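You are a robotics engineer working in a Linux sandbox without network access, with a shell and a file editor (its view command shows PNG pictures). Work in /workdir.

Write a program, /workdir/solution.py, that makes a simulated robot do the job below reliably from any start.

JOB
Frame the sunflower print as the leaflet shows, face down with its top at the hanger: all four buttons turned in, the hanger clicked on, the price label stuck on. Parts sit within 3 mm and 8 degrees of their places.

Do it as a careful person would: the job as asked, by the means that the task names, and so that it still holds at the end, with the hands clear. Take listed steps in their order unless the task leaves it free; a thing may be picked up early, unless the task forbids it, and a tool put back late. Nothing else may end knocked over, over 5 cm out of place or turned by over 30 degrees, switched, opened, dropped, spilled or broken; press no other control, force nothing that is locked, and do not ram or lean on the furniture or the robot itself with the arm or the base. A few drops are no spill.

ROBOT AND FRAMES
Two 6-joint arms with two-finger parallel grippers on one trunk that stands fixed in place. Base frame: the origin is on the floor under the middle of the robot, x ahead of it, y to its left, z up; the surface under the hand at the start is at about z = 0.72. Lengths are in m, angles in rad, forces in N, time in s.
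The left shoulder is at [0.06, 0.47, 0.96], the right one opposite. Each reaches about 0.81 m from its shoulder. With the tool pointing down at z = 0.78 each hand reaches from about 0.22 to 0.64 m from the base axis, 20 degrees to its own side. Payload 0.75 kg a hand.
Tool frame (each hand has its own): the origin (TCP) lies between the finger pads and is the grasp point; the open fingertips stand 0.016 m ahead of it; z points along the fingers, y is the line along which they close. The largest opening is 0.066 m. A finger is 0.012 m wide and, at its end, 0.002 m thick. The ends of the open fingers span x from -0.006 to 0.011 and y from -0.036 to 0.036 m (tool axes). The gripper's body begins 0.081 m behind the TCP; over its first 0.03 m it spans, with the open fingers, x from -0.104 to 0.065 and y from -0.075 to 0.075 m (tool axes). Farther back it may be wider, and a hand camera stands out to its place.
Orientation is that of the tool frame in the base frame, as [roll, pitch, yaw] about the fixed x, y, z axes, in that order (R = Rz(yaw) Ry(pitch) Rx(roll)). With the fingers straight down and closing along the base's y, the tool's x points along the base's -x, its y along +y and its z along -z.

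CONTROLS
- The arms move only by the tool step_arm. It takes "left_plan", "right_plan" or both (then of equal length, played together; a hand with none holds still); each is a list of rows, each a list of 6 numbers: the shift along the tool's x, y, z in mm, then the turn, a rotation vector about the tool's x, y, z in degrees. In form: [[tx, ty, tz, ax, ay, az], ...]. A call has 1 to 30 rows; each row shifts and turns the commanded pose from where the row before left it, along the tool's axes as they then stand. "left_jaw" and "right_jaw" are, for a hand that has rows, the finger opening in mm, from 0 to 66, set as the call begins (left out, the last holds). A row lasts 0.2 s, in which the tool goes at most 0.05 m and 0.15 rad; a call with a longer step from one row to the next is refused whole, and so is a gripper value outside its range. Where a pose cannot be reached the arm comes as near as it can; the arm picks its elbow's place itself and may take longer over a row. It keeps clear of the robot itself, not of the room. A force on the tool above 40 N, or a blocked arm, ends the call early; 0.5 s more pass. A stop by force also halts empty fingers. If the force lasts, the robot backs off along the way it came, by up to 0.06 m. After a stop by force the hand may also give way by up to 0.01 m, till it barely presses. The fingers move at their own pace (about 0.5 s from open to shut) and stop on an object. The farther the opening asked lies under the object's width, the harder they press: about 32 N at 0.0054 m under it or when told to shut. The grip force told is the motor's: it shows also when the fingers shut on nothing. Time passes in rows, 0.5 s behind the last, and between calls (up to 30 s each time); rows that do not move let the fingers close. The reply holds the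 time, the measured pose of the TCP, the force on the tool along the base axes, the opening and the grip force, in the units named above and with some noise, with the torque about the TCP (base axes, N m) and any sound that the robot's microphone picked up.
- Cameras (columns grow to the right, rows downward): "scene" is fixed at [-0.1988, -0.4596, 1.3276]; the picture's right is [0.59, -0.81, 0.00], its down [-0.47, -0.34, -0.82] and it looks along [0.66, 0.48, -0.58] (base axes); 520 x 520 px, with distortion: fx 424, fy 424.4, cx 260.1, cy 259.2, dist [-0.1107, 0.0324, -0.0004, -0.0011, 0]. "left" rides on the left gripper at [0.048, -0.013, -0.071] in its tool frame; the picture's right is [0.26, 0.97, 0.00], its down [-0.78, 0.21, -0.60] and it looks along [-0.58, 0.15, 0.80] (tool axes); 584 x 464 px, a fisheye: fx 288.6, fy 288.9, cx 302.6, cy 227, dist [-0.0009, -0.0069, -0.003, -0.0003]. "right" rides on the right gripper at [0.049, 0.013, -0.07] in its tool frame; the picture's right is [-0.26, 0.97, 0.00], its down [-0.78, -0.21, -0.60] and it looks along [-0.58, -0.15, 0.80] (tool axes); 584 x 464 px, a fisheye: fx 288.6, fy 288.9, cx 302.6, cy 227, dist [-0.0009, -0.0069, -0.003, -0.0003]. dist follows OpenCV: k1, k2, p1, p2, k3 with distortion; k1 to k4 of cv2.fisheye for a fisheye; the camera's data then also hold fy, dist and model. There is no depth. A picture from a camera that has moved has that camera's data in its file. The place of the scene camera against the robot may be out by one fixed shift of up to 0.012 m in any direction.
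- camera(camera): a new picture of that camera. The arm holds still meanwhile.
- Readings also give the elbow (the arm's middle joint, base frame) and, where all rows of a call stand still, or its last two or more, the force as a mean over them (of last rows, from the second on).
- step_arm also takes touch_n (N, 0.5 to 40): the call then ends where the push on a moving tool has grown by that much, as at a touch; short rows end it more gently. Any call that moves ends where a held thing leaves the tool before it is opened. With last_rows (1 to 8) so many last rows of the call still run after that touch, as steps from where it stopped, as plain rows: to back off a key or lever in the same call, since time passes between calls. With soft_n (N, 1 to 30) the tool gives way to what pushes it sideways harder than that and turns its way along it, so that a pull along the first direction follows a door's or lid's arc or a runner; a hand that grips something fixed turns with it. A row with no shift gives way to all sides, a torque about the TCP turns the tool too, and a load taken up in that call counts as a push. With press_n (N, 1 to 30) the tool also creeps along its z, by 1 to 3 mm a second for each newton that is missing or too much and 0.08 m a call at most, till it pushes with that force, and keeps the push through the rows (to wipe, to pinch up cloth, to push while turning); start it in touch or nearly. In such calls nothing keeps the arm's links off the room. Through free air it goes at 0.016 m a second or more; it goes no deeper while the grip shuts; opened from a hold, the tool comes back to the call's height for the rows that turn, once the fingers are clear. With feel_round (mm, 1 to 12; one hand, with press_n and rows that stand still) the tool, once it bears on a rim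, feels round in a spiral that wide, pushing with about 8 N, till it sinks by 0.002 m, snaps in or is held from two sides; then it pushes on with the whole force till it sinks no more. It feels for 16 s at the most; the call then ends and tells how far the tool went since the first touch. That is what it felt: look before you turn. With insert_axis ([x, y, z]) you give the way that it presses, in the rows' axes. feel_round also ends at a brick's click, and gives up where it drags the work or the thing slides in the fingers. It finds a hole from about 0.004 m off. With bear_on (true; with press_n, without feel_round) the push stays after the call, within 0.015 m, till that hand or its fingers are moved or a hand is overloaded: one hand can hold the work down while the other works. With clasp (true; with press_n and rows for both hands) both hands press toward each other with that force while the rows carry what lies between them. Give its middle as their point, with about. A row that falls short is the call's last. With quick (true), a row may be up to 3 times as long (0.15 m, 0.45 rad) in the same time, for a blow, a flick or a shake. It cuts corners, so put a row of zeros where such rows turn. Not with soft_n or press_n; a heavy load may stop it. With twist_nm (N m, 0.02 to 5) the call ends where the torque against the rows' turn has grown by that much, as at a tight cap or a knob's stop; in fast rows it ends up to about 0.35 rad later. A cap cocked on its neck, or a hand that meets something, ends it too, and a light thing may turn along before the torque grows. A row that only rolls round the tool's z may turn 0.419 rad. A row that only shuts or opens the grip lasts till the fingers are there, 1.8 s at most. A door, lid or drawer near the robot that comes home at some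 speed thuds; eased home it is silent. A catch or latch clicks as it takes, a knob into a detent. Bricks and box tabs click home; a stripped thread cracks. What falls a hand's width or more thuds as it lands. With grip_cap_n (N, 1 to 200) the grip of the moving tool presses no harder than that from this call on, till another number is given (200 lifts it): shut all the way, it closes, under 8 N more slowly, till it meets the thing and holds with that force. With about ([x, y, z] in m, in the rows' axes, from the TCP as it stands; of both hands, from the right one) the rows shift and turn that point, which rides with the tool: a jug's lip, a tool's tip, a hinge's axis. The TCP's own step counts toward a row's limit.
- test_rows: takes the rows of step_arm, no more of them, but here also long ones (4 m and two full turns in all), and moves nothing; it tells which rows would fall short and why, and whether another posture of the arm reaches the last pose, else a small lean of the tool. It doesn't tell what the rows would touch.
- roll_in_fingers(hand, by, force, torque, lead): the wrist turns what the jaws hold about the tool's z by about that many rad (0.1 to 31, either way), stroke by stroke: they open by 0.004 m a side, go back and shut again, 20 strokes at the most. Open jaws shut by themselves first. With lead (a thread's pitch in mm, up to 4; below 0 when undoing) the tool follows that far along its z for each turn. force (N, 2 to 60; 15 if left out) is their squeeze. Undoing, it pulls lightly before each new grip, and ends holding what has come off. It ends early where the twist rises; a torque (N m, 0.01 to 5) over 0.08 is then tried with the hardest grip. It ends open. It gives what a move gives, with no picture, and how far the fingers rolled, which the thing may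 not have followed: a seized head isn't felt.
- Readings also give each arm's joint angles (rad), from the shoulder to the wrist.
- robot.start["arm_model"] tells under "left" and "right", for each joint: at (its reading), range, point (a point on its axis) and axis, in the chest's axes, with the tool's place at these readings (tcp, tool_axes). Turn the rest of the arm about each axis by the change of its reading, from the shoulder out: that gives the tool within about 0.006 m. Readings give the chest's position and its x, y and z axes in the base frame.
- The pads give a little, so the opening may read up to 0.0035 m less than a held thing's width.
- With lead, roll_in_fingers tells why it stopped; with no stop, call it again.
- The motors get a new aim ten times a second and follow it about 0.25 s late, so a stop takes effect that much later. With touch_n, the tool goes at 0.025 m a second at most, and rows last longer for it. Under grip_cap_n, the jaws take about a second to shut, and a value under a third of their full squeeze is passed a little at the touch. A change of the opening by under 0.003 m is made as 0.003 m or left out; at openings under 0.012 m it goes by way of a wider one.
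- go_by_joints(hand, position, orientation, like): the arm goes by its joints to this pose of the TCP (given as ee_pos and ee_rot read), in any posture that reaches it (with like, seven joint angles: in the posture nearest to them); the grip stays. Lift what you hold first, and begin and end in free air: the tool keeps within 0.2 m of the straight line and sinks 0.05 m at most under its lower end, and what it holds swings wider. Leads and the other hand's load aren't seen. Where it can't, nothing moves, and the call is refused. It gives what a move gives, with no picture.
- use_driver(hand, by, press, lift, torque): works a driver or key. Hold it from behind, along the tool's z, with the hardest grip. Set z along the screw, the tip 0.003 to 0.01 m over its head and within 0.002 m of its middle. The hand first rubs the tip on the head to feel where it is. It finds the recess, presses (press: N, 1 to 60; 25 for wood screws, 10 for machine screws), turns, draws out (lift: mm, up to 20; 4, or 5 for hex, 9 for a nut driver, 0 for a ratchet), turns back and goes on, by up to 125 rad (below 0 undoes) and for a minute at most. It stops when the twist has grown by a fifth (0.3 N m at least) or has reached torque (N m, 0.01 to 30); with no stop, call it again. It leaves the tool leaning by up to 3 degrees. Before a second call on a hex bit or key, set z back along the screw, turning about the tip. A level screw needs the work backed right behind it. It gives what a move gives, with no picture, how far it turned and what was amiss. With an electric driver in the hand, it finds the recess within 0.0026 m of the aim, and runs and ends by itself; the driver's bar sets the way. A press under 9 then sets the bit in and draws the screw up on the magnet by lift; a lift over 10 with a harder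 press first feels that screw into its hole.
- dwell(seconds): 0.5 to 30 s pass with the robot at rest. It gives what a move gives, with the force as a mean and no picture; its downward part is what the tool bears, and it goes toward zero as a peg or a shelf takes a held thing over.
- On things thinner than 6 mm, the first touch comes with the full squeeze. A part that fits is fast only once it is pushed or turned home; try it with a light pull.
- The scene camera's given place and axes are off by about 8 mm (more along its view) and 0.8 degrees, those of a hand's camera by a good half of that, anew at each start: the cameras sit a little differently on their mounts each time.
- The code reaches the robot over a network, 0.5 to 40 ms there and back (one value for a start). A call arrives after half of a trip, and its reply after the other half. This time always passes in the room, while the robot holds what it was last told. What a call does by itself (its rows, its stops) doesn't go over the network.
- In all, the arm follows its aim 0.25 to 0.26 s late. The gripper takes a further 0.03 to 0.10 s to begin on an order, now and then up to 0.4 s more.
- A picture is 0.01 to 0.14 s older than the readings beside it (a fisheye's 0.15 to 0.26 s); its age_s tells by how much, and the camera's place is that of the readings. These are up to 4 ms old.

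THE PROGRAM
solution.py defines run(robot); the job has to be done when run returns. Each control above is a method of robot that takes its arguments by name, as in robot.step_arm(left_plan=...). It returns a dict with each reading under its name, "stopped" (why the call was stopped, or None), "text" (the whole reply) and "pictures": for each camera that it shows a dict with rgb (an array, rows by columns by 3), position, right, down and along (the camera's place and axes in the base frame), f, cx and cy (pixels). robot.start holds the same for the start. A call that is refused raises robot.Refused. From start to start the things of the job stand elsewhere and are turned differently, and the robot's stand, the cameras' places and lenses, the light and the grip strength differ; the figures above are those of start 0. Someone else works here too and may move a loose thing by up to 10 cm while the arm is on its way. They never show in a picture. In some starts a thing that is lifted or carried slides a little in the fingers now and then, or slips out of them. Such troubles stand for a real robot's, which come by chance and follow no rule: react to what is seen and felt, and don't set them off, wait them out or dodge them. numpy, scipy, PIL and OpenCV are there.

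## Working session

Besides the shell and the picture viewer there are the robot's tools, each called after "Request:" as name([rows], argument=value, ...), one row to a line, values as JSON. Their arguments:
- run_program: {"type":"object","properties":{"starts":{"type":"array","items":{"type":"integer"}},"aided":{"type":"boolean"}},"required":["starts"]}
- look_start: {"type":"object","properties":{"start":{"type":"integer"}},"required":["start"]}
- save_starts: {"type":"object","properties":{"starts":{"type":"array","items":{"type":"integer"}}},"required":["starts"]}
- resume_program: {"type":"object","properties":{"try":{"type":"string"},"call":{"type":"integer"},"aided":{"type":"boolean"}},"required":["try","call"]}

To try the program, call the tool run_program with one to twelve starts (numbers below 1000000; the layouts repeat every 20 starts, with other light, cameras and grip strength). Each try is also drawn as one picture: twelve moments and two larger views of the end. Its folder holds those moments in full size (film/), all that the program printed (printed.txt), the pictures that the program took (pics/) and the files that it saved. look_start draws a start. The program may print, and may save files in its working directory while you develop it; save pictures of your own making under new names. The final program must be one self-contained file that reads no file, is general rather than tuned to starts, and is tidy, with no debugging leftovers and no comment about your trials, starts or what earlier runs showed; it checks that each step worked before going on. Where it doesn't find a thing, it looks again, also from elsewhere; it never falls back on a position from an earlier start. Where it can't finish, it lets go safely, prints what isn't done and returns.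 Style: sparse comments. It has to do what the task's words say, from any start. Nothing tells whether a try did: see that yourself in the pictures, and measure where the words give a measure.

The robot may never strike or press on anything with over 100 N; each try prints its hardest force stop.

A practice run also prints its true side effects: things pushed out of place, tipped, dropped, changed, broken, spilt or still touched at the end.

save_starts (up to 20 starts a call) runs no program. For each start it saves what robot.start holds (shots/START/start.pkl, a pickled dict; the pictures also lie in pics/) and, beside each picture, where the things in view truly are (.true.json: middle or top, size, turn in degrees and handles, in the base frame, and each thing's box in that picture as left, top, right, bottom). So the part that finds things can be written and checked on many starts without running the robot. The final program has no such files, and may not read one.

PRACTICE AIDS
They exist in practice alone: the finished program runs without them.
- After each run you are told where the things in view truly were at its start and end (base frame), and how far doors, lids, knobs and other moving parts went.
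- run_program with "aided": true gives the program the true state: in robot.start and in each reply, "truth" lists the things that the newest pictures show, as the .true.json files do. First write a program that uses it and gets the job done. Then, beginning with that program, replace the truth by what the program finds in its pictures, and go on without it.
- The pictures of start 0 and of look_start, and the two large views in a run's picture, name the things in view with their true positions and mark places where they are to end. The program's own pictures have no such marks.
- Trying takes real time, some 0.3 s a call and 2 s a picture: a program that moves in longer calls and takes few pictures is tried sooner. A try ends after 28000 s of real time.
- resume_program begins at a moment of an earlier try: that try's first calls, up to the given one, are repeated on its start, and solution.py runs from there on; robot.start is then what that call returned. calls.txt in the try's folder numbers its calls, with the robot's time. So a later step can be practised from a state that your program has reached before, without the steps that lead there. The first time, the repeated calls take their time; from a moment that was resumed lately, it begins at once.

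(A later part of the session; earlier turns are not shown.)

```bash
cd /workdir; ls; wc -l src/*.py dev/*.py; cat build.sh; cat src/a_geom.py src/b_arm.py
```

```text
__pycache__
build.sh
dev
devlib.py
err13.pkl
fake.py
kept.py
lib.py
notes.sh
pics
runs
shots
solution.py
src
start0
t1.py
t10.py
t11.py
t12.py
t13.py
t14.py
t15.py
t16.py
t17.py
t18.py
t19.py
t2.py
t3.py
t4.py
t5.py
t6.py
t7.py
t8.py
t9.py
tile.py
truth.py
v
  133 src/a_geom.py
  294 src/b_arm.py
  251 src/c_vision.py
  182 src/d_things.py
  116 src/e_job.py
  256 src/f_sheets.py
   66 src/g_buttons.py
   94 dev/base.py
   34 dev/cam.py
   87 dev/dbg.py
   23 dev/e1.py
   38 dev/e2.py
   21 dev/e3.py
   22 dev/e4.py
   48 dev/edge.py
    9 dev/s1.py
   27 dev/s10.py
   14 dev/s2.py
   21 dev/s3.py
   14 dev/s4.py
   18 dev/s5.py
   11 dev/s6.py
   18 dev/s7.py
   13 dev/s8.py
   16 dev/s9.py
 1826 total
#!/bin/bash
# build.sh [experiment]
cd /workdir
if [ -n "$1" ]; then cat src/[a-y]*.py dev/dbg.py dev/$1.py > solution.py; else cat src/[a-z]*.py > solution.py; fi
python -m py_compile solution.py
"""Frame the sunflower print with two arms, guided by the cameras on their hands."""
import itertools

import cv2
import numpy as np
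from scipy.sparse.csgraph import dijkstra
from scipy.spatial import cKDTree
from scipy.spatial.transform import Rotation

MM = 0.001
DEG = np.pi / 180
TABLE = 0.72
X, Y, Z = np.eye(3)


class Trouble(Exception):
    """A step did not go as it should."""


# ---------------------------------------------------------------- geometry

def length(v):
    return np.linalg.norm(v, axis=-1)


def unit(v):
    v = np.asarray(v, float)
    return v / (length(v)[..., None] + 1e-12)


def pose(R=np.eye(3), p=(0, 0, 0)):
    T = np.eye(4)
    T[:3, :3], T[:3, 3] = R, p
    return T


def shift(x=0.0, y=0.0, z=0.0):
    return pose(p=(x, y, z))


def turn(vector):
    return pose(Rotation.from_rotvec(vector).as_matrix())


def flat(x, y, yaw, z=TABLE):
    return shift(x, y, z) @ turn(Z * yaw)


def yaw_of(T):
    return np.arctan2(T[1, 0], T[0, 0])


def wrap(angle):
    return (angle + np.pi) % (2 * np.pi) - np.pi


def facing(z, y, p=(0, 0, 0)):
    z = unit(z)
    x = unit(np.cross(y, z))
    return pose(np.c_[x, np.cross(z, x), z], p)


def heading(azimuth, elevation):
    return np.array([np.cos(azimuth) * np.cos(elevation), np.sin(azimuth) * np.cos(elevation), np.sin(elevation)])


def inv(T):
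    return pose(T[:3, :3].T, -T[:3, :3].T @ T[:3, 3])


def apply(T, P):
    return np.asarray(P, float) @ T[:3, :3].T + T[:3, 3]


def nudge(T, step):
    return T @ shift(*step[:3]) @ turn(step[3:])


def change(A, B):
    D = inv(A) @ B
    return np.r_[D[:3, 3], Rotation.from_matrix(D[:3, :3]).as_rotvec()]


def between(poses, step):
    """Poses at even steps along straight lines through the given ones."""
    way = []
    for a, b in zip(poses, poses[1:]):
        whole = change(a, b)
        n = int(max(length(whole[:3]), 0.15 * length(whole[3:])) / step) + 1
        way += [nudge(a, whole * (k + 1) / n) for k in range(n)]
    return way


def about(point, vector):
    return shift(*point) @ turn(vector) @ shift(*-np.asarray(point))


def adjoint(T):
    R = T[:3, :3]
    return np.block([[R, np.cross(T[:3, 3], R.T).T], [np.zeros((3, 3)), R]])


def spin(axis, angle):
    i, j = (axis + 1) % 3, (axis + 2) % 3
    R = np.zeros(np.shape(angle) + (3, 3))
    R[..., axis, axis] = 1
    R[..., i, i] = R[..., j, j] = np.cos(angle)
    R[..., j, i], R[..., i, j] = np.sin(angle), -np.sin(angle)
    return R


def slab(near, far):
    """Corners of a solid between two sections (z, x0, x1, y0, y1) given in mm."""
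    return MM * np.array([[[(x, y, s[0]) for y in s[3:5]] for x in s[1:3]] for s in (near, far)])


def block(x0, x1, y0, y1, z0, z1):
    return slab((z0, x0, x1, y0, y1), (z1, x0, x1, y0, y1))


def skin(solid, step):
    """Points spread over the surface of a solid."""
    counts = [int(np.ceil(length(np.diff(solid, axis=k)).max() / step)) + 1 for k in range(3)]
    weights = [np.linspace((1, 0), (0, 1), n) for n in counts]
    points = np.einsum('ia,jb,kc,abcx->ijkx', *weights, solid)
    outer = np.ones(counts, bool)
    outer[1:-1, 1:-1, 1:-1] = False
    return points[outer]


def outside(solid, P):
    """How far points lie outside an upright block."""
    return np.maximum(solid[0, 0, 0] - P, P - solid[1, 1, 1]).max(-1)


# ---------------------------------------------------------------- the arms

UPPER, CRANK, FORE, HAND = np.hypot(0.3, 0.06), np.arctan2(0.06, 0.3), 0.3, 0.2
LOWEST = np.array([-2.0, -1.7, 0.6, -2.98, 0.25, -2.98])
HIGHEST = np.array([2.0, 1.15, 2.95, 2.98, 2.12, 2.98])
EFFORT = np.array([1.0, 1.0, 1.0, 0.5, 0.5, 0.3])
PULSE_GAIN = np.array([0.4, 0.8, 0.5, 0.35, 0.35, 0.35])
PULSE_FLOOR = np.array([1.2, 1.3, 1.5, 0.4, 0.4, 0.4])
OPEN = 66 * MM
TIP = MM * np.array([4.0, 0.0, 16.0])

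FINGER = [(16, -1.5, 9.5, 0, 2), (-26, -17, 17, 3, 20), (-55, -26, 33, 6, 31), (-81, -26, 33, 6, 42)]
PALM = [block(-32, 32, -75, 75, -115, -81), block(-104, 0, -28, 28, -150, -81),
        block(0, 66, -38, 38, -140, -72), block(-35, 35, -40, 40, -215, -115)]
FOREARM = block(-32, 32, -42, 42, -30, 300)
BLINKERS = [block(-26, 12, 31, 75, -40, 17), block(-26, 12, -75, -31, -40, 17)]
PEDESTAL = block(-75, 75, -75, 75, -240, 40)
DECK = block(-400, 168, -700, 700, 600, 832)


def hand_solids(gap):
    finger = [slab(a, b) + Y * gap / 2 for a, b in zip(FINGER, FINGER[1:])]
    return finger + [part * (1, -1, 1) for part in finger] + PALM


def lowest(T):
    """Midway between the fingertips' corners that lie lowest in this pose."""
    return TIP - X * 5.5 * MM * np.clip(20 * T[2, 0], -1, 1)


def links(shoulder, q):
    """Place and axes of forearm and hand, for one set of joint angles or for many."""
    q = np.moveaxis(np.asarray(q), -1, 0)
    base = spin(2, q[0])
    elbow = shoulder + UPPER * (base @ spin(1, q[1] + CRANK))[..., 2]
    fore = base @ spin(1, q[1] + q[2])
    hand = fore @ spin(2, q[3]) @ spin(1, q[4]) @ spin(2, q[5])
    return fore, elbow, hand, elbow + FORE * fore[..., 2] + HAND * hand[..., 2]


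def forward(shoulder, q):
    return pose(*links(shoulder, q)[2:])


def backward(shoulder, T):
    w = T[:3, 3] - HAND * T[:3, 2] - shoulder
    bend = np.arccos(np.clip((w @ w - UPPER ** 2 - FORE ** 2) / (2 * UPPER * FORE), -1, 1))
    lean = np.arctan2(np.hypot(w[0], w[1]), w[2]) - np.arctan2(FORE * np.sin(bend), UPPER + FORE * np.cos(bend))
    swing = np.arctan2(w[1], w[0])
    M = (spin(2, swing) @ spin(1, lean + bend)).T @ T[:3, :3]
    return np.array([swing, lean - CRANK, bend + CRANK, np.arctan2(M[1, 2], M[0, 2]),
                     np.arccos(np.clip(M[2, 2], -1, 1)), np.arctan2(M[2, 1], -M[2, 0])])


def leeway(q):
    return np.minimum(q - LOWEST, HIGHEST - q).min(-1)


class Arm:
    """One arm. Poses are those of the real fingers: the readings corrected by what the camera has shown."""

    def __init__(self, robot, side, things):
        self.robot, self.side, self.things = robot, side, things
        self.sign = 1 if side == 'left' else -1
        self.shoulder = np.array([0.06, 0.47 * self.sign, 0.96])
        self.offset, self.fingers = np.zeros(6), np.eye(4)
        self.bias, self.floor = np.zeros(6), np.zeros((2, 6))
        self.other = self.load = self.outline = None
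        self.gain, self.balanced = np.ones(3), False
        self.jaw = OPEN
        self.read(robot.start)
        self.lens = inv(self.told) @ camera_pose(robot.start['pictures'][side])
        self.mount = self.lens.copy()
        self.aim = self.told

    def read(self, reply):
        side = self.side
        self.told = pose(Rotation.from_euler('xyz', reply[side + '_ee_rot']).as_matrix(), reply[side + '_ee_pos'])
        self.raw = backward(self.shoulder, self.told)
        self.gap = reply[side + '_finger_gap']
        self.force = np.array(reply.get(side + '_mean force', reply[side + '_ft_force']))

    @property
    def q(self):
        return self.raw + self.offset

    @property
    def pose(self):
        return self.at(self.q)

    def at(self, q):
        return forward(self.shoulder, q) @ self.fingers

    def joints(self, T):
        return backward(self.shoulder, T @ inv(self.fingers))

    def solids(self):
        fore, elbow = links(self.shoulder, self.q)[:2]
        return [apply(self.pose, part) for part in hand_solids(self.gap)] + [apply(pose(fore, elbow), FOREARM)]

    def clearance(self, Q, skip=(), jaw=None, load=None):
        """Least distance of arm and load from the room and the other arm, for each set of joint angles."""
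        fore, elbow, hand, tcp = links(self.shoulder, np.atleast_2d(Q))
        local = [skin(part, 0.025) for part in hand_solids(self.jaw if jaw is None else jaw)]
        thing, grip = load or self.load or (None, None)
        if thing:
            local += [apply(grip, skin(part, 0.025)) for part in thing.solids]
        local = apply(self.fingers, np.concatenate(local))
        P = np.concatenate([local @ hand.transpose(0, 2, 1) + tcp[:, None],
                            skin(FOREARM, 0.05) @ fore.transpose(0, 2, 1) + elbow[:, None]], 1).astype(np.float32)
        room = P[..., 2].min(1) - TABLE
        blocks = [(t.pose, part) for t in self.things if t.known and t is not thing and t not in skip
                  for part in t.bulk]
        blocks += [(pose(p=arm.shoulder), PEDESTAL) for arm in (self, self.other)] + [(shift(), DECK)]
        for T, part in blocks:
            room = np.minimum(room, outside(part, apply(inv(T), P)).min(1))
        rival = cKDTree(np.concatenate([skin(part, 0.025) for part in self.other.solids()]))
        return np.minimum(room, rival.query(P, distance_upper_bound=0.08)[0].min(1) - 0.015)

    def sync(self):
        """Make the commanded pose a known one."""
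        T = self.told
        self.hear(self.robot.go_by_joints(hand=self.side, position=T[:3, 3].tolist(),
                                          orientation=Rotation.from_matrix(T[:3, :3]).as_euler('xyz').tolist()))
        self.aim = T

    def hear(self, reply):
        self.read(reply)
        self.other.read(reply)

    def play(self, aims, jaw=None, **options):
        """Send joint aims as rows. Tells whether all of them ran."""
        self.jaw = self.jaw if jaw is None else jaw
        rows, poses = [], [self.aim]
        for q in aims:
            last = poses[-1]
            whole = change(last, forward(self.shoulder, q - self.offset))
            parts = int(max(length(whole[:3]) / 0.048, length(whole[3:]) / 0.145)) + 1
            poses += [nudge(last, whole * (k + 1) / parts) for k in range(parts)]
        for a, b in zip(poses, poses[1:]):
            rows.append((change(a, b) / np.repeat([MM, DEG], 3)).tolist())
        for k in range(0, len(rows), 30):
            reply = self.robot.step_arm(**{self.side + '_plan': rows[k:k + 30], self.side + '_jaw': self.jaw / MM},
                                        **options)
            self.hear(reply)
            self.aim = poses[min(k + 30, len(rows))]
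            if reply['stopped'] or 'out of reach' in reply['text']:
                self.sync()
                return False
        return True

    def drag(self, q):
        """How far the joints sag past their aims at these angles, and how far friction holds them back."""
        fore, _, hand, tcp = links(np.zeros(3), q)
        reach, lever = length((tcp - 0.1 * hand[:, 2])[:2]), np.cross(hand[:, 2], -Z)
        sag = [-1.4, 60 * reach - 2, 3, 10 * lever @ fore[:, 2], 6 * lever @ fore @ spin(2, q[3])[:, 1], 0]
        return MM * np.array(sag) + self.bias, MM * np.array([2.5, 7 + 28 * reach, 6.8, 1.8, 3.3, 2.5])

    def follow(self, path, jaw=None, free=True, **options):
        """Run through joint angles, each aim led by the friction that the joint has to overcome."""
        path = np.array([self.q] + list(path))
        ahead = path[np.minimum(np.arange(1, len(path)) + 1, len(path) - 1)]
        behind = path[np.maximum(np.arange(1, len(path)) - 3, 0)]
        lead = np.tanh((ahead - behind) / (3 * MM))
        sag, friction = np.moveaxis([self.drag(q) for q in path[1:]], 1, 0)
        aims = path[1:] - sag + friction * lead
        done = self.play(list(aims) + [aims[-1], path[-1] - sag[-1]], jaw, **options)
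        if done and free:
            self.bias += 0.4 * np.clip(self.q - path[-1], -0.012, 0.012) * np.abs(lead[-1])
        return done

    def line(self, goal, step=0.01, jaw=None, **options):
        return self.through(between([self.pose, goal], step), jaw, **options)

    def through(self, poses, jaw=None, **options):
        path = np.array([self.joints(T) for T in poses])
        if leeway(path).min() < -0.07 or np.abs(np.diff([self.q, *path], axis=0)).max() > 0.6:
            raise Trouble('the %s arm cannot follow that line' % self.side)
        return self.follow(path, jaw, **options)

    def grip(self, jaw, rows=3):
        self.play([self.q - self.drag(self.q)[0]] * rows, jaw)

    def settle(self, goal, point=TIP, within=0.5 * MM, tries=8):
        """Work a point of the hand onto its place by short pulses, which move a sticking joint a little."""
        for _ in range(tries):
            q, here = self.q, apply(self.pose, point)
            miss = apply(goal, point) - here
            wrist = (self.joints(goal) - q)[3:]
            wrist[np.abs(wrist) < 6 * MM] = 0
            if length(miss) < within and not wrist.any():
                break
            J = np.array([apply(self.at(q + 1e-4 * e), point) - here for e in np.eye(6)]).T / 1e-4
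            want = np.r_[np.linalg.solve(J[:, :3], miss - J[:, 3:] @ wrist), wrist]
            step = np.clip(want, -0.02, 0.02) * (np.abs(want) * length(J.T) > within / 2.5)
            step[3:] = np.clip(wrist, -0.02, 0.02)
            way, (sag, friction) = ((step > 0).astype(int), np.arange(6)), self.drag(q)
            pulse = np.sign(step) * np.maximum(PULSE_FLOOR * friction + self.floor[way], 0) + step / PULSE_GAIN
            self.play([q - sag + pulse, q - sag + step])
            short = np.abs(step) - (self.q - q) * np.sign(step)
            self.floor[way] = np.clip(self.floor[way] + np.clip(0.5 * short / PULSE_GAIN, -0.004, 0.004), -0.012, 0.012)
        return length(apply(goal, point) - apply(self.pose, point))

    def route(self, goal, margin, skip=()):
        """Corners of a free way in joint space, from a roadmap whose edges are checked on demand."""
        ends = np.array([self.q, goal])
        slack = np.maximum(margin - self.clearance(ends, skip) + 2 * MM, 0)

        def free(a, b):
            Q = np.linspace(a, b, int(length((b - a) * EFFORT) / 0.03) + 3)
            near = np.exp(-length((Q[:, None] - ends) * EFFORT) / 0.15) @ slack
            return (self.clearance(Q, skip) > margin - near).all()

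        if free(*ends):
            return ends
        random = np.random.default_rng(0)
        for spread in (0.25, 0.5, 0.9):
            mix = random.uniform(size=(150, 1))
            nodes = mix * ends[0] + (1 - mix) * ends[1] + random.normal(size=(150, 6)) * spread
            nodes = nodes[leeway(nodes) > 0]
            nodes = np.r_[ends, nodes[self.clearance(nodes, skip) > margin + 0.01]]
            cost = length((nodes[:, None] - nodes) * EFFORT) + 0.1
            cost[0, 1] = cost[1, 0] = np.inf
            sound = set()
            for _ in range(120):
                far, before = dijkstra(cost, indices=1, return_predecessors=True)
                if np.isinf(far[0]):
                    break
                way = [0]
                while way[-1] != 1:
                    way.append(before[way[-1]])
                for a, b in zip(way, way[1:]):
                    if (a, b) not in sound and not free(nodes[a], nodes[b]):
                        cost[a, b] = cost[b, a] = np.inf
                        break
                    sound.add((a, b))
                else:
                    return nodes[way]
        raise Trouble('no free way for the %s arm' % self.side)

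    def travel(self, goal, jaw=None, margin=0.02, skip=()):
        self.jaw = self.jaw if jaw is None else jaw
        corners = self.route(goal, margin, skip)
        path, pace = [], 0.07 if self.load else 0.1
        for a, b in zip(corners, corners[1:]):
            n = int(length((b - a) * np.maximum(EFFORT, 0.8)) / pace * 1.25) + 2
            s = np.arange(1, n + 1) / n
            path += list(a + (s - 0.1 * np.sin(2 * np.pi * s))[:, None] * (b - a))
        if not self.follow(path):
            raise Trouble('the %s arm was stopped on its way' % self.side)

    def ease(self, poses, skip=(), jaw=None, load=None, margin=0.008):
        """How comfortably the arm passes through these poses; below zero if it cannot."""
        Q = np.array([self.joints(T) for T in poses])
        spare = leeway(Q).min()
        if spare < 0 or np.abs(np.diff(Q, axis=0)).max(initial=0) > 1.5:
            return -1.0
        room = self.clearance(Q, skip, jaw, load).min() - margin
        return min(spare, 0.5) + 15 * min(room, 0.02) if room > 0 else room

    def look(self):
        return View(self, self.robot.camera(camera=self.side)['pictures'][self.side])

    def vantage(self, points, azimuth, elevation, distance, roll=None, skip=(), margin=0.02):
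        """Joint angles from which the camera has a free view of some points, as nearly from that direction as can be."""
        camera = inv(self.fingers) @ self.mount
        sight = inv(facing(SIGHT, Y, camera[:3, 3]))
        points = np.atleast_2d(points)
        middle, wanted, now = points.mean(0), heading(azimuth, elevation), self.q
        rival = cKDTree(np.concatenate([skin(part, 0.025) for part in self.other.solids()]))
        options = []
        for da, de, far in itertools.product((0, -20, 20, -45, 45, -80, 80), (0, -12, 12, -25), (1, 1.25, 1.6)):
            way = heading(azimuth + da * DEG, elevation + de * DEG)
            eye = middle + way * distance * far
            if rival.query(np.linspace(eye, middle + 0.04 * way, 12))[0].min() < 0.02:
                continue
            for angle in np.arange(0, 360, 30) * DEG:
                T = facing(-way, heading(angle, 0), eye) @ sight
                q = self.joints(T)
                if leeway(q) > 0:
                    rays = unit(apply(inv(T @ camera), points))
                    hidden = shadowed(apply(inv(T), points), camera[:3, 3], BLINKERS)
                    hidden |= (rays[:, 2] < 0.6) | (np.abs(rays[:, 1]) > 0.65)
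                    cost = 2.5 * length(way - wanted) + 1.5 * (far - 1) + 3 * max(0.25 - leeway(q), 0) + 4 * hidden.mean()
                    cost += 0.15 * length((q - now) * EFFORT) + (0 if roll is None else 0.3 * abs(q[5] - roll))
                    options.append((cost, q))
        Q = np.array([q for _, q in sorted(options, key=lambda option: option[0])])
        for k in range(0, len(Q), 40):
            free = self.clearance(Q[k:k + 40], skip) > margin
            if free.any():
                return Q[k + free.argmax()]
        raise Trouble('the %s camera finds no place to look from' % self.side)
```

```bash
cd /workdir; cat src/c_vision.py src/d_things.py
```

```text
# ---------------------------------------------------------------- seeing

WOOD = np.array([225.0, 188.0, 120.0])
SIGHT = unit((-0.24, 0.0, 1.0))
FINGER_LINES = MM * np.array([[(8.9, 0.01, 16.2), (-1.1, -0.21, 15.75)], [(-0.77, -0.35, 17.7), (-23.0, 5.83, -43.3)],
                              [(16.64, 20.18, -26.3), (7.74, 1.19, 17.7)]])


def camera_pose(picture):
    u, _, v = np.linalg.svd(np.c_[picture['right'], picture['down'], picture['along']])
    return pose(u @ v, picture['position'])


def sample(image, uv):
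    flat_uv = uv.reshape(-1, uv.shape[-2], 2).astype(np.float32)
    out = cv2.remap(image, flat_uv, None, cv2.INTER_LINEAR, borderMode=cv2.BORDER_REPLICATE)
    return out.reshape(uv.shape[:-1] + image.shape[2:])


def ramp(value, low, high):
    return np.clip((value - low) / (high - low), 0, 1)


def strung(a, b, step=3 * MM, trim=0.04):
    """Points along an edge, and its direction at each."""
    s = np.linspace(trim, 1 - trim, max(int(length(b - a) / step), 3))[:, None]
    return a + s * (b - a), np.tile(unit(b - a), (len(s), 1))


def shadowed(P, eye, solids):
    """Which points are hidden from the eye by upright blocks."""
    low, high = (np.array([part[k, k, k] for part in solids]) for k in (0, 1))
    ray = np.where(np.abs(eye - P) < 1e-9, 1e-9, eye - P)[:, None]
    a, b = (low + 2e-4 - P[:, None]) / ray, (high - 2e-4 - P[:, None]) / ray
    enter, leave = np.minimum(a, b).max(2), np.maximum(a, b).min(2)
    return ((leave > np.maximum(enter, 0)) & (enter < 1)).any(1)


class View:
    """A picture from a hand's fisheye camera, with its colours set by those of the table."""

    def __init__(self, arm, picture):
        self.arm = arm
        self.focal = np.array([picture['f'], picture.get('fy', picture['f'])])
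        self.centre = np.array([picture['cx'], picture['cy']])
        self.bend = np.r_[picture['dist'][3::-1], 1.0]
        self.raw = backward(arm.shoulder, camera_pose(picture) @ inv(arm.lens))
        self.gap = arm.gap
        self.rival = arm.other.solids()
        self.rgb = np.asarray(picture['rgb'], np.float32)
        self.place()
        smooth = cv2.GaussianBlur(self.rgb, (0, 0), 2) + 1
        r, g, b = np.moveaxis(np.log(smooth * arm.gain / WOOD), -1, 0)
        slack = 1 if arm.balanced else 2.2
        wood = self.free & (np.abs(r - g) < 0.08 * slack) & (np.abs(b - g) < 0.16 * slack) & (smooth[..., 1] > 90)
        if wood.sum() > 5000:
            arm.gain, arm.balanced = WOOD / np.median(smooth[wood], axis=0), True
        self.rgb *= arm.gain.astype(np.float32)

    def place(self):
        arm = self.arm
        q = self.raw + arm.offset
        self.pose = forward(arm.shoulder, q) @ arm.mount
        rows, columns = self.rgb.shape[:2]
        mask = np.zeros((rows, columns), np.uint8)
        cv2.circle(mask, (columns // 2, rows // 2), columns // 2, 1, -1)
        mask[:4] = mask[-4:] = mask[:, :4] = mask[:, -4:] = 0
        own = [apply(arm.at(q), part) for part in hand_solids(self.gap)[:6]]
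        for part in own + self.rival:
            P = apply(inv(self.pose), skin(part, 0.01))
            P = P[P[:, 2] > 0.2 * length(P)]
            if len(P) > 3:
                cv2.fillConvexPoly(mask, cv2.convexHull(self.pixels(P).round().astype(np.int32)), 0)
        self.free = cv2.erode(mask, np.ones((5, 5), np.uint8)) > 0

    def colours(self):
        """Brightness relative to the table, and the logarithms of red and blue over green."""
        r, g, b = np.moveaxis(cv2.GaussianBlur(self.rgb, (0, 0), 1) + 4, -1, 0)
        return g / WOOD[1], np.log(r / g), np.log(b / g)

    def pixels(self, P):
        side = np.hypot(P[..., 0], P[..., 1]) + 1e-12
        angle = np.arctan2(side, P[..., 2])
        radius = angle * np.polyval(self.bend, np.minimum(angle ** 2, 2.5))
        return P[..., :2] * (radius / side)[..., None] * self.focal + self.centre

    def project(self, P):
        return self.pixels(apply(inv(self.pose), P))

    def sees(self, uv):
        return sample(self.free.astype(np.float32), uv) > 0.99

    def crossings(self, image, P, D, sign, reach):
        """Find the edges near the camera-frame points P, running along D, that brighten to the side given by sign."""
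        uv = self.pixels(P)
        along = unit(self.pixels(P + D * MM) - uv)
        across = along[:, ::-1] * (1, -1)
        s = np.arange(-reach - 1.5, reach + 1.6, 0.5)
        line = uv[:, None] + s[:, None] * across[:, None]
        profile = sum(sample(image, line + k * along[:, None]) for k in (-1.2, 0, 1.2)) / 3
        rise = (profile[:, 4:] - profile[:, :-4]) * sign[:, None]
        peak = (rise[:, 1:-1] >= rise[:, :-2]) & (rise[:, 1:-1] > rise[:, 2:])
        worth = peak * np.sqrt(np.maximum(rise[:, 1:-1], 0)) * (1 - 0.4 * (s[3:-3] / reach) ** 2)
        row, k = np.arange(len(uv)), worth.argmax(1)
        a, b, c = rise[row, k], rise[row, k + 1], rise[row, k + 2]
        at = s[k + 3] + 0.25 * np.clip((a - c) / np.minimum(a - 2 * b + c, -1e-6), -1, 1)
        return uv, across, at, b * (worth[row, k] > 0)

    def equations(self, image, T, P, D, sign, reach, faint):
        """Normal equations for a step of the camera-frame pose T toward the edges seen, and the share that fits."""
        C = apply(T, P)
        uv, across, at, rise = self.crossings(image, C, D @ T[:3, :3].T, sign, reach)
        slope = np.stack([((self.pixels(C + 1e-5 * e) - uv) * across).sum(1) for e in T[:3, :3].T], 1) / 1e-5
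        J = np.c_[slope, np.cross(P, slope)]
        weight = ramp(rise, faint, 4 * faint) / (1 + (at / max(reach / 4, 0.5)) ** 2)
        return J.T @ (J * weight[:, None]), J.T @ (at * weight), (rise > faint) & (np.abs(at) < 1)

    def clues(self, thing, reach, blockers=()):
        T = inv(self.pose) @ thing.pose
        eye = inv(T)[:3, 3]
        P, D, sign = thing.edges(eye)
        if not len(P):
            return np.zeros((6, 6)), np.zeros(6), np.zeros(0, bool)
        keep = ~shadowed(P, eye, thing.solids) & self.sees(self.pixels(apply(T, P)))
        for other in blockers:
            if other is not thing:
                B = inv(other.pose) @ thing.pose
                keep &= ~shadowed(apply(B, P), apply(B, eye), other.solids)
        if keep.sum() < 6:
            return np.zeros((6, 6)), np.zeros(6), np.zeros(0, bool)
        image = self.rgb @ np.float32(thing.shade(eye))
        return self.equations(image, T, P[keep], D[keep], sign[keep], reach, thing.faint)


def fit(thing, views, spread, reaches=(6, 4, 3, 2, 2), blockers=()):
    """Move the thing's pose onto its edges in the views. Returns the share of them that are seen where they belong."""
    start, prior = thing.pose, np.diag(np.asarray(spread, float) ** -2)
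    for reach in np.repeat(reaches, 2):
        A, b, hits = zip(*(view.clues(thing, reach, blockers) for view in views))
        thing.firmness = sum(A) + prior
        thing.pose = nudge(thing.pose, np.linalg.solve(thing.firmness, sum(b) - prior @ change(start, thing.pose)))
    hits = np.concatenate(hits)
    return hits.sum() / max(len(hits), thing.least)


def fit_together(things, spreads, own, other, reaches=(10, 6, 4, 3, 2, 1.5)):
    """Fit things in the views of both hands. The other hand's camera is placed by what it sees."""
    n, origin = len(things), things[0].pose
    starts, eye, drift = [thing.pose for thing in things], other.pose, np.zeros(6)
    prior = np.diag(np.concatenate([*spreads, np.repeat([3 * MM, 0.01], 3)]) ** -2)
    for reach in np.repeat(reaches, 2):
        A, hits = prior.copy(), [[] for _ in things]
        b = -prior @ np.concatenate([change(T, thing.pose) for T, thing in zip(starts, things)] + [drift])
        for (k, thing), view in itertools.product(enumerate(things), (own, other)):
            J = np.eye(6, 6 * n + 6, 6 * k)
            J[:, -6:] = adjoint(inv(thing.pose) @ origin) * (view is other)
            firmness, pull, hit = view.clues(thing, reach, things)
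            A, b = A + J.T @ firmness @ J, b + J.T @ pull
            hits[k].extend(hit)
        steps = np.linalg.solve(A, b).reshape(-1, 6)
        for thing, step in zip(things, steps):
            thing.pose = nudge(thing.pose, step)
        drift += steps[-1]
        other.pose = origin @ inv(nudge(origin, drift)) @ eye
    return [sum(hit) / max(len(hit), thing.least) for hit, thing in zip(hits, things)]


def search(thing, views, centre, radius, yaws, grid=3 * MM, seen=0.25):
    """Best place on the table for the thing's pattern of coloured marks, and how well it scores from 0 to 1."""
    P, weight = thing.marks()
    border = int(length(P[:, :2]).max() / grid) + 2
    nx, ny = (2 * int(r / grid) + 1 for r in np.broadcast_to(radius, 2))
    xs, ys = (c + grid * (np.arange(n + 2 * border) - border - n // 2) for c, n in zip(centre, (nx, ny)))
    tints = [np.dstack([thing.tint(view.colours()) * view.free, view.free]).astype(np.float32) for view in views]
    layers = {}
    for z in set(P[:, 2]):
        plane = np.stack(np.broadcast_arrays(xs[:, None], ys, TABLE + z), -1)
        layers[z] = sum(sample(tint, view.project(plane)) for tint, view in zip(tints, views))
    best = (-1.0, None)
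    for yaw in yaws:
        cells = np.rint(apply(turn(Z * yaw), P)[:, :2] / grid).astype(int) + border
        sums = np.zeros((2, nx, ny, 2), np.float32)
        for (i, j), z, w in zip(cells, P[:, 2], weight):
            sums[int(w < 0)] += abs(w) * layers[z][i:i + nx, j:j + ny]
        enough = seen * len(views) * np.array([weight[weight > 0].sum(), -weight[weight < 0].sum()])
        share = sums[..., 0] / np.maximum(sums[..., 1], enough[:, None, None])
        score = cv2.GaussianBlur(share[0] - share[1], (3, 3), 0)
        i, j = np.unravel_index(score.argmax(), score.shape)
        if score[i, j] > best[0]:
            best = (score[i, j], flat(xs[i + border], ys[j + border], yaw))
    return best


def finger_mount(arm, views):
    """Where the camera sits relative to the fingers, from their outline in the mean of several pictures."""
    view = views[-1]
    image = 16 * np.sqrt(np.mean([v.rgb.mean(2) for v in views], axis=0))
    lines = [strung(*((line + Y * view.gap / 2) * (1, s, 1)), step=1.5 * MM) + (-s,)
             for s in (1, -1) for line in FINGER_LINES]
    P, D = (np.concatenate([line[k] for line in lines]) for k in (0, 1))
    sign = np.concatenate([[line[2]] * len(line[0]) for line in lines])
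    start = inv(shift(-2 * MM, 0, 2 * MM) @ arm.lens)
    steps = MM * np.array(list(itertools.product(np.arange(-10.5, 11, 1.5), range(-11, 12), np.arange(-10.5, 11, 1.5))))
    C = apply(start, P[::3] + steps[:, None])
    uv = view.pixels(C)
    across = unit(view.pixels(C + D[::3] @ start[:3, :3].T * MM) - uv)[..., ::-1] * (1, -1) * sign[::3, None]
    smooth = cv2.GaussianBlur(image, (0, 0), 1.5)
    contrast = np.sqrt(np.maximum(sample(smooth, uv + 2.5 * across) - sample(smooth, uv - 2.5 * across), 0))
    T = start @ shift(*steps[contrast.mean(1).argmax()])
    prior = np.diag(np.repeat([5 * MM, 0.1 * DEG], 3) ** -2)
    for reach in (6, 6, 4, 3, 2, 2):
        A, b, hits = view.equations(image, T, P, D, sign, reach, 6)
        T = nudge(T, np.linalg.solve(A + prior, b - prior @ change(start, T)))
    return inv(T), hits.mean()


def calibrate(arms, sightings, places):
    """Joint offsets, camera mounts and the frame's places that best explain the sightings of the frame."""
    spread = np.r_[[0.02] * 6, [5 * MM] * 3, [5 * MM] * 3]
    spread = np.r_[spread, spread, np.tile([0.1, 0.1, 0.3], len(places))]
    slack = np.diag(np.repeat([0.4 * MM, 1.5 * MM], 3) ** 2)
    roots = [np.linalg.cholesky(np.linalg.inv(slack + np.linalg.inv(firmness))).T for *_, firmness in sightings]

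    def unpack(x):
        return ({arm: (x[12 * k:12 * k + 6], nudge(arm.lens, x[12 * k + 6:12 * k + 12])) for k, arm in enumerate(arms)},
                [T @ flat(*step, z=0) for T, step in zip(places, x[24:].reshape(-1, 3))])

    def errors(x):
        model, frames = unpack(x)
        out = [root @ change(seen, inv(forward(arm.shoulder, raw + model[arm][0]) @ model[arm][1]) @ frames[k])
               for root, (arm, raw, k, seen, _) in zip(roots, sightings)]
        for arm in arms:
            if arm.outline is not None:
                out.append(change(np.eye(4), model[arm][1] @ inv(arm.outline)) / np.repeat([1 * MM, 6 * MM], 3))
        return np.array(out)

    x = np.zeros(len(spread))
    for k in range(6):
        e = errors(x)
        J = np.stack([(errors(x + 1e-6 * d) - e) / 1e-6 for d in np.eye(len(x))], -1)
        weight = 1 / np.sqrt(1 + (length(e)[:, None] / 5) ** 2 * (k > 1))
        J, e = (J * weight[..., None]).reshape(-1, len(x)), (e * weight).ravel()
        x -= np.linalg.solve(J.T @ J + np.diag(spread ** -2), J.T @ e + x * spread ** -2)
    model, frames = unpack(x)
    for arm in arms:
        arm.offset, arm.mount = model[arm]
        if arm.outline is not None:
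            arm.fingers = arm.mount @ inv(arm.outline)
    return frames, length(errors(x))


# ---------------------------------------------------------------- the things

def corners(width, height, z, y=0.0):
    return MM * np.array([(sx * width / 2, y + sy * height / 2, z) for sx, sy in ((-1, -1), (1, -1), (1, 1), (-1, 1))])


def outline(points, step=3 * MM):
    """Points and directions round a polygon, which runs anticlockwise when seen from above."""
    P, D = zip(*(strung(a, b, step) for a, b in zip(points, np.roll(points, -1, axis=0))))
    return np.concatenate(P), np.concatenate(D)


def ring(outer, inner, z0, z1):
    (W, H), (w, h) = np.array(outer) / 2, np.array(inner) / 2
    return [block(-W, -w, -H, H, z0, z1), block(w, W, -H, H, z0, z1),
            block(-W, W, -H, -h, z0, z1), block(-W, W, h, H, z0, z1)]


def pattern(inside, around):
    inside, around = np.concatenate(inside), np.concatenate(around)
    return np.r_[inside, around].round(4), np.r_[np.ones(len(inside)), -np.ones(len(around))]


class Thing:
    """Something on the table: its pose, the blocks it is made of, and how it shows in a picture."""
    contrast, faint, least = (-1 / 3,) * 3, 8, 40

    def __init__(self, name, solids, T=None):
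        self.name, self.solids, self.bulk = name, solids, solids
        self.pose, self.known = T, T is not None

    @property
    def centre(self):
        return self.pose[:3, 3]

    def stand(self, T):
        self.pose, self.known = T, True

    def shade(self, eye):
        """Weights of red, green and blue that make it brighter than what is around it."""
        return self.contrast


class Frame(Thing):
    OUTER, REBATE, WINDOW, TOP, LIP = (150.9, 201.0), (103.3, 153.15), (92.0, 141.9), 16.0, 5.7
    least = 300
    PLATE = corners(48.3, 14.25, 16.2, -91.6)

    def __init__(self):
        Thing.__init__(self, 'frame', ring(self.OUTER, self.REBATE, 0, self.TOP)
                       + ring(self.OUTER, self.WINDOW, 0, self.LIP))
        self.bulk = [block(-76, 76, -101, 101, 0, 28)]
        self.filled = []

    def edges(self, eye):
        rims = [(corners(*self.OUTER, self.TOP), 0.2, -1, 0, 1), (corners(*self.OUTER, 0), 0, 1, -2, 0),
                (self.PLATE, 0, -1, 0, -1)]
        rims.append((corners(*self.REBATE, self.TOP), 0.0, -1, -0.2 - 0.1 * len(self.filled), 1))
        if not self.filled:
            rims += [(corners(*self.WINDOW, self.LIP), 0.0, -1, -0.7, 1), (corners(*self.WINDOW, 0), 0, -1, 0, -1)]
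        found = []
        for points, above, outer_sign, below, inner_sign in rims:
            P, D = outline(points)
            outward = (unit(eye - P) * np.cross(D, Z)).sum(1)
            sign = outer_sign * (outward > above) + inner_sign * (outward <= below)
            found.append(np.c_[P, D, sign][sign != 0])
        found = np.concatenate(found)
        return found[:, :3], found[:, 3:6], found[:, 6]

    def tint(self, colours):
        bright, red, blue = colours
        return ramp(bright, 0.68, 0.55) * ramp(blue - red, -0.3, -0.15)

    def marks(self):
        rail = outline(corners(127, 177, self.TOP), 0.008)[0]
        plate = (np.abs(rail[:, 0]) < 0.024) & (rail[:, 1] < 0)
        return pattern([rail[~plate]], [rail[plate], rail[plate], outline(corners(180, 230, self.TOP), 0.016)[0],
                                        outline(corners(66, 116, self.TOP), 0.01)[0]])


class Sheet(Thing):
    """Glass, mat, print or backing: x across, y toward the top, z out of the face."""
    SIZE = (102.0, 152.0)
    UPRIGHT = shift(z=82 * MM) @ turn(X * np.pi / 2)

    def __init__(self, name, thickness, contrast, tint, window=None):
        half = thickness / 2
        Thing.__init__(self, name, ring(self.SIZE, window, -half, half) if window else [block(-51, 51, -76, 76, -half, half)])
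        self.thickness, self.contrast, self.tint, self.window = thickness * MM, contrast, tint, window
        self.holder = Thing(name + ' holder', [block(-62, 62, -34, 34, 0, 22)])
        self.least, self.faint = 180 if window else 100, 5

    def stand(self, T):
        self.pose, self.holder.pose = T @ self.UPRIGHT, T
        self.known = self.holder.known = True

    def edges(self, eye):
        P, D = outline(corners(*self.SIZE, 0))
        if self.window:
            inner = outline(corners(*self.window, 0)[::-1])
            P, D = np.r_[P, inner[0]], np.r_[D, inner[1]]
        beside = ((eye - P) * np.cross(D, Z)).sum(1) > 0
        up, clear = np.sign(eye[2]), np.abs(unit(eye - P)[:, 2]) > 0.3
        P = P + np.outer(np.where(beside, -up, up) * self.thickness / 2, Z)
        return P[clear], D[clear], np.full(clear.sum(), up)

    def marks(self):
        def standing(xs, zs):
            return MM * np.array([(x, 0, z) for x in xs for z in zs])
        heights = (45, 70, 95, 120, 150)
        inside = [standing((-43, 43), heights), standing((-22, 0, 22), (150,))]
        around = [standing((-60, 60), heights), standing((-40, -13, 13, 40), (168,))]
        (around if self.window else inside).append(standing((-22, 22), (45, 70, 95, 120)))
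        return pattern(inside, around)


class Print(Sheet):
    """Its face shows a picture within a white border."""

    def shade(self, eye):
        return (-1, 1, 0) if eye[2] > 0 else self.contrast

    def edges(self, eye):
        if eye[2] < 0:
            return Sheet.edges(self, eye)
        P, D = outline(corners(94, 144, 1))
        clear = unit(eye - P)[:, 2] > 0.3
        return P[clear], D[clear], np.ones(clear.sum())


def glass_tint(colours):
    bright, red, blue = colours
    return ramp(red + 0.4 * blue, -0.07, -0.12) * ramp(blue, -0.08, -0.16) * ramp(blue, -0.75, -0.6) * ramp(bright, 0.4, 0.5)


def mat_tint(colours):
    bright, red, blue = colours
    return ramp(bright, 0.55, 0.68) * ramp(abs(red + 0.02), 0.14, 0.08) * ramp(abs(blue + 0.05), 0.16, 0.1)


def print_tint(colours):
    bright, red, blue = colours
    return ramp(bright, 0.2, 0.4) * np.maximum(ramp(red, -0.15, -0.25) * ramp(blue, -0.15, -0.05), ramp(blue, -0.8, -1.0))


def backing_tint(colours):
    bright, red, blue = colours
    return ramp(bright, 0.72, 0.6) * ramp(red, 0.22, 0.29) * ramp(blue, -0.75, -0.6)


class Feeder(Thing):
    """The label's feeder; the label lies on it, with its lower end past the front."""
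    HEIGHT = 75.0

    def __init__(self):
        Thing.__init__(self, 'label feeder', [block(-60, 60, -59, 59, 0, self.HEIGHT)])

    def tint(self, colours):
        bright, red, blue = colours
        return ramp(bright, 0.6, 0.8) * ramp(blue, -0.22, -0.14)

    def marks(self):
        return pattern([outline(corners(40, 65, self.HEIGHT, -45), 0.008)[0]],
                       [outline(corners(62, 87, self.HEIGHT, -45), 0.008)[0]])


class Leaflet(Thing):
    def __init__(self):
        Thing.__init__(self, 'leaflet', [block(-210, 210, -97 + 0.5 * z, 97, 0, z + 34) for z in range(0, 265, 33)])

    def tint(self, colours):
        bright, red, blue = colours
        return ramp(bright, 0.6, 0.75) * ramp(abs(red - 0.04), 0.1, 0.06) * ramp(abs(blue + 0.13), 0.14, 0.08)

    def marks(self):
        def face(xs, zs):
            return MM * np.array([(x, 0.5 * z - 97, z) for x in xs for z in zs])
        across = np.linspace(-200, 200, 15)
        return pattern([face(across, (8, 60, 120)), face((-200, 200), (30, 90, 150))],
                       [face(across, (0,)) - 0.012 * Y, face((-224, 224), (8, 30, 60, 90, 120, 150))])
```

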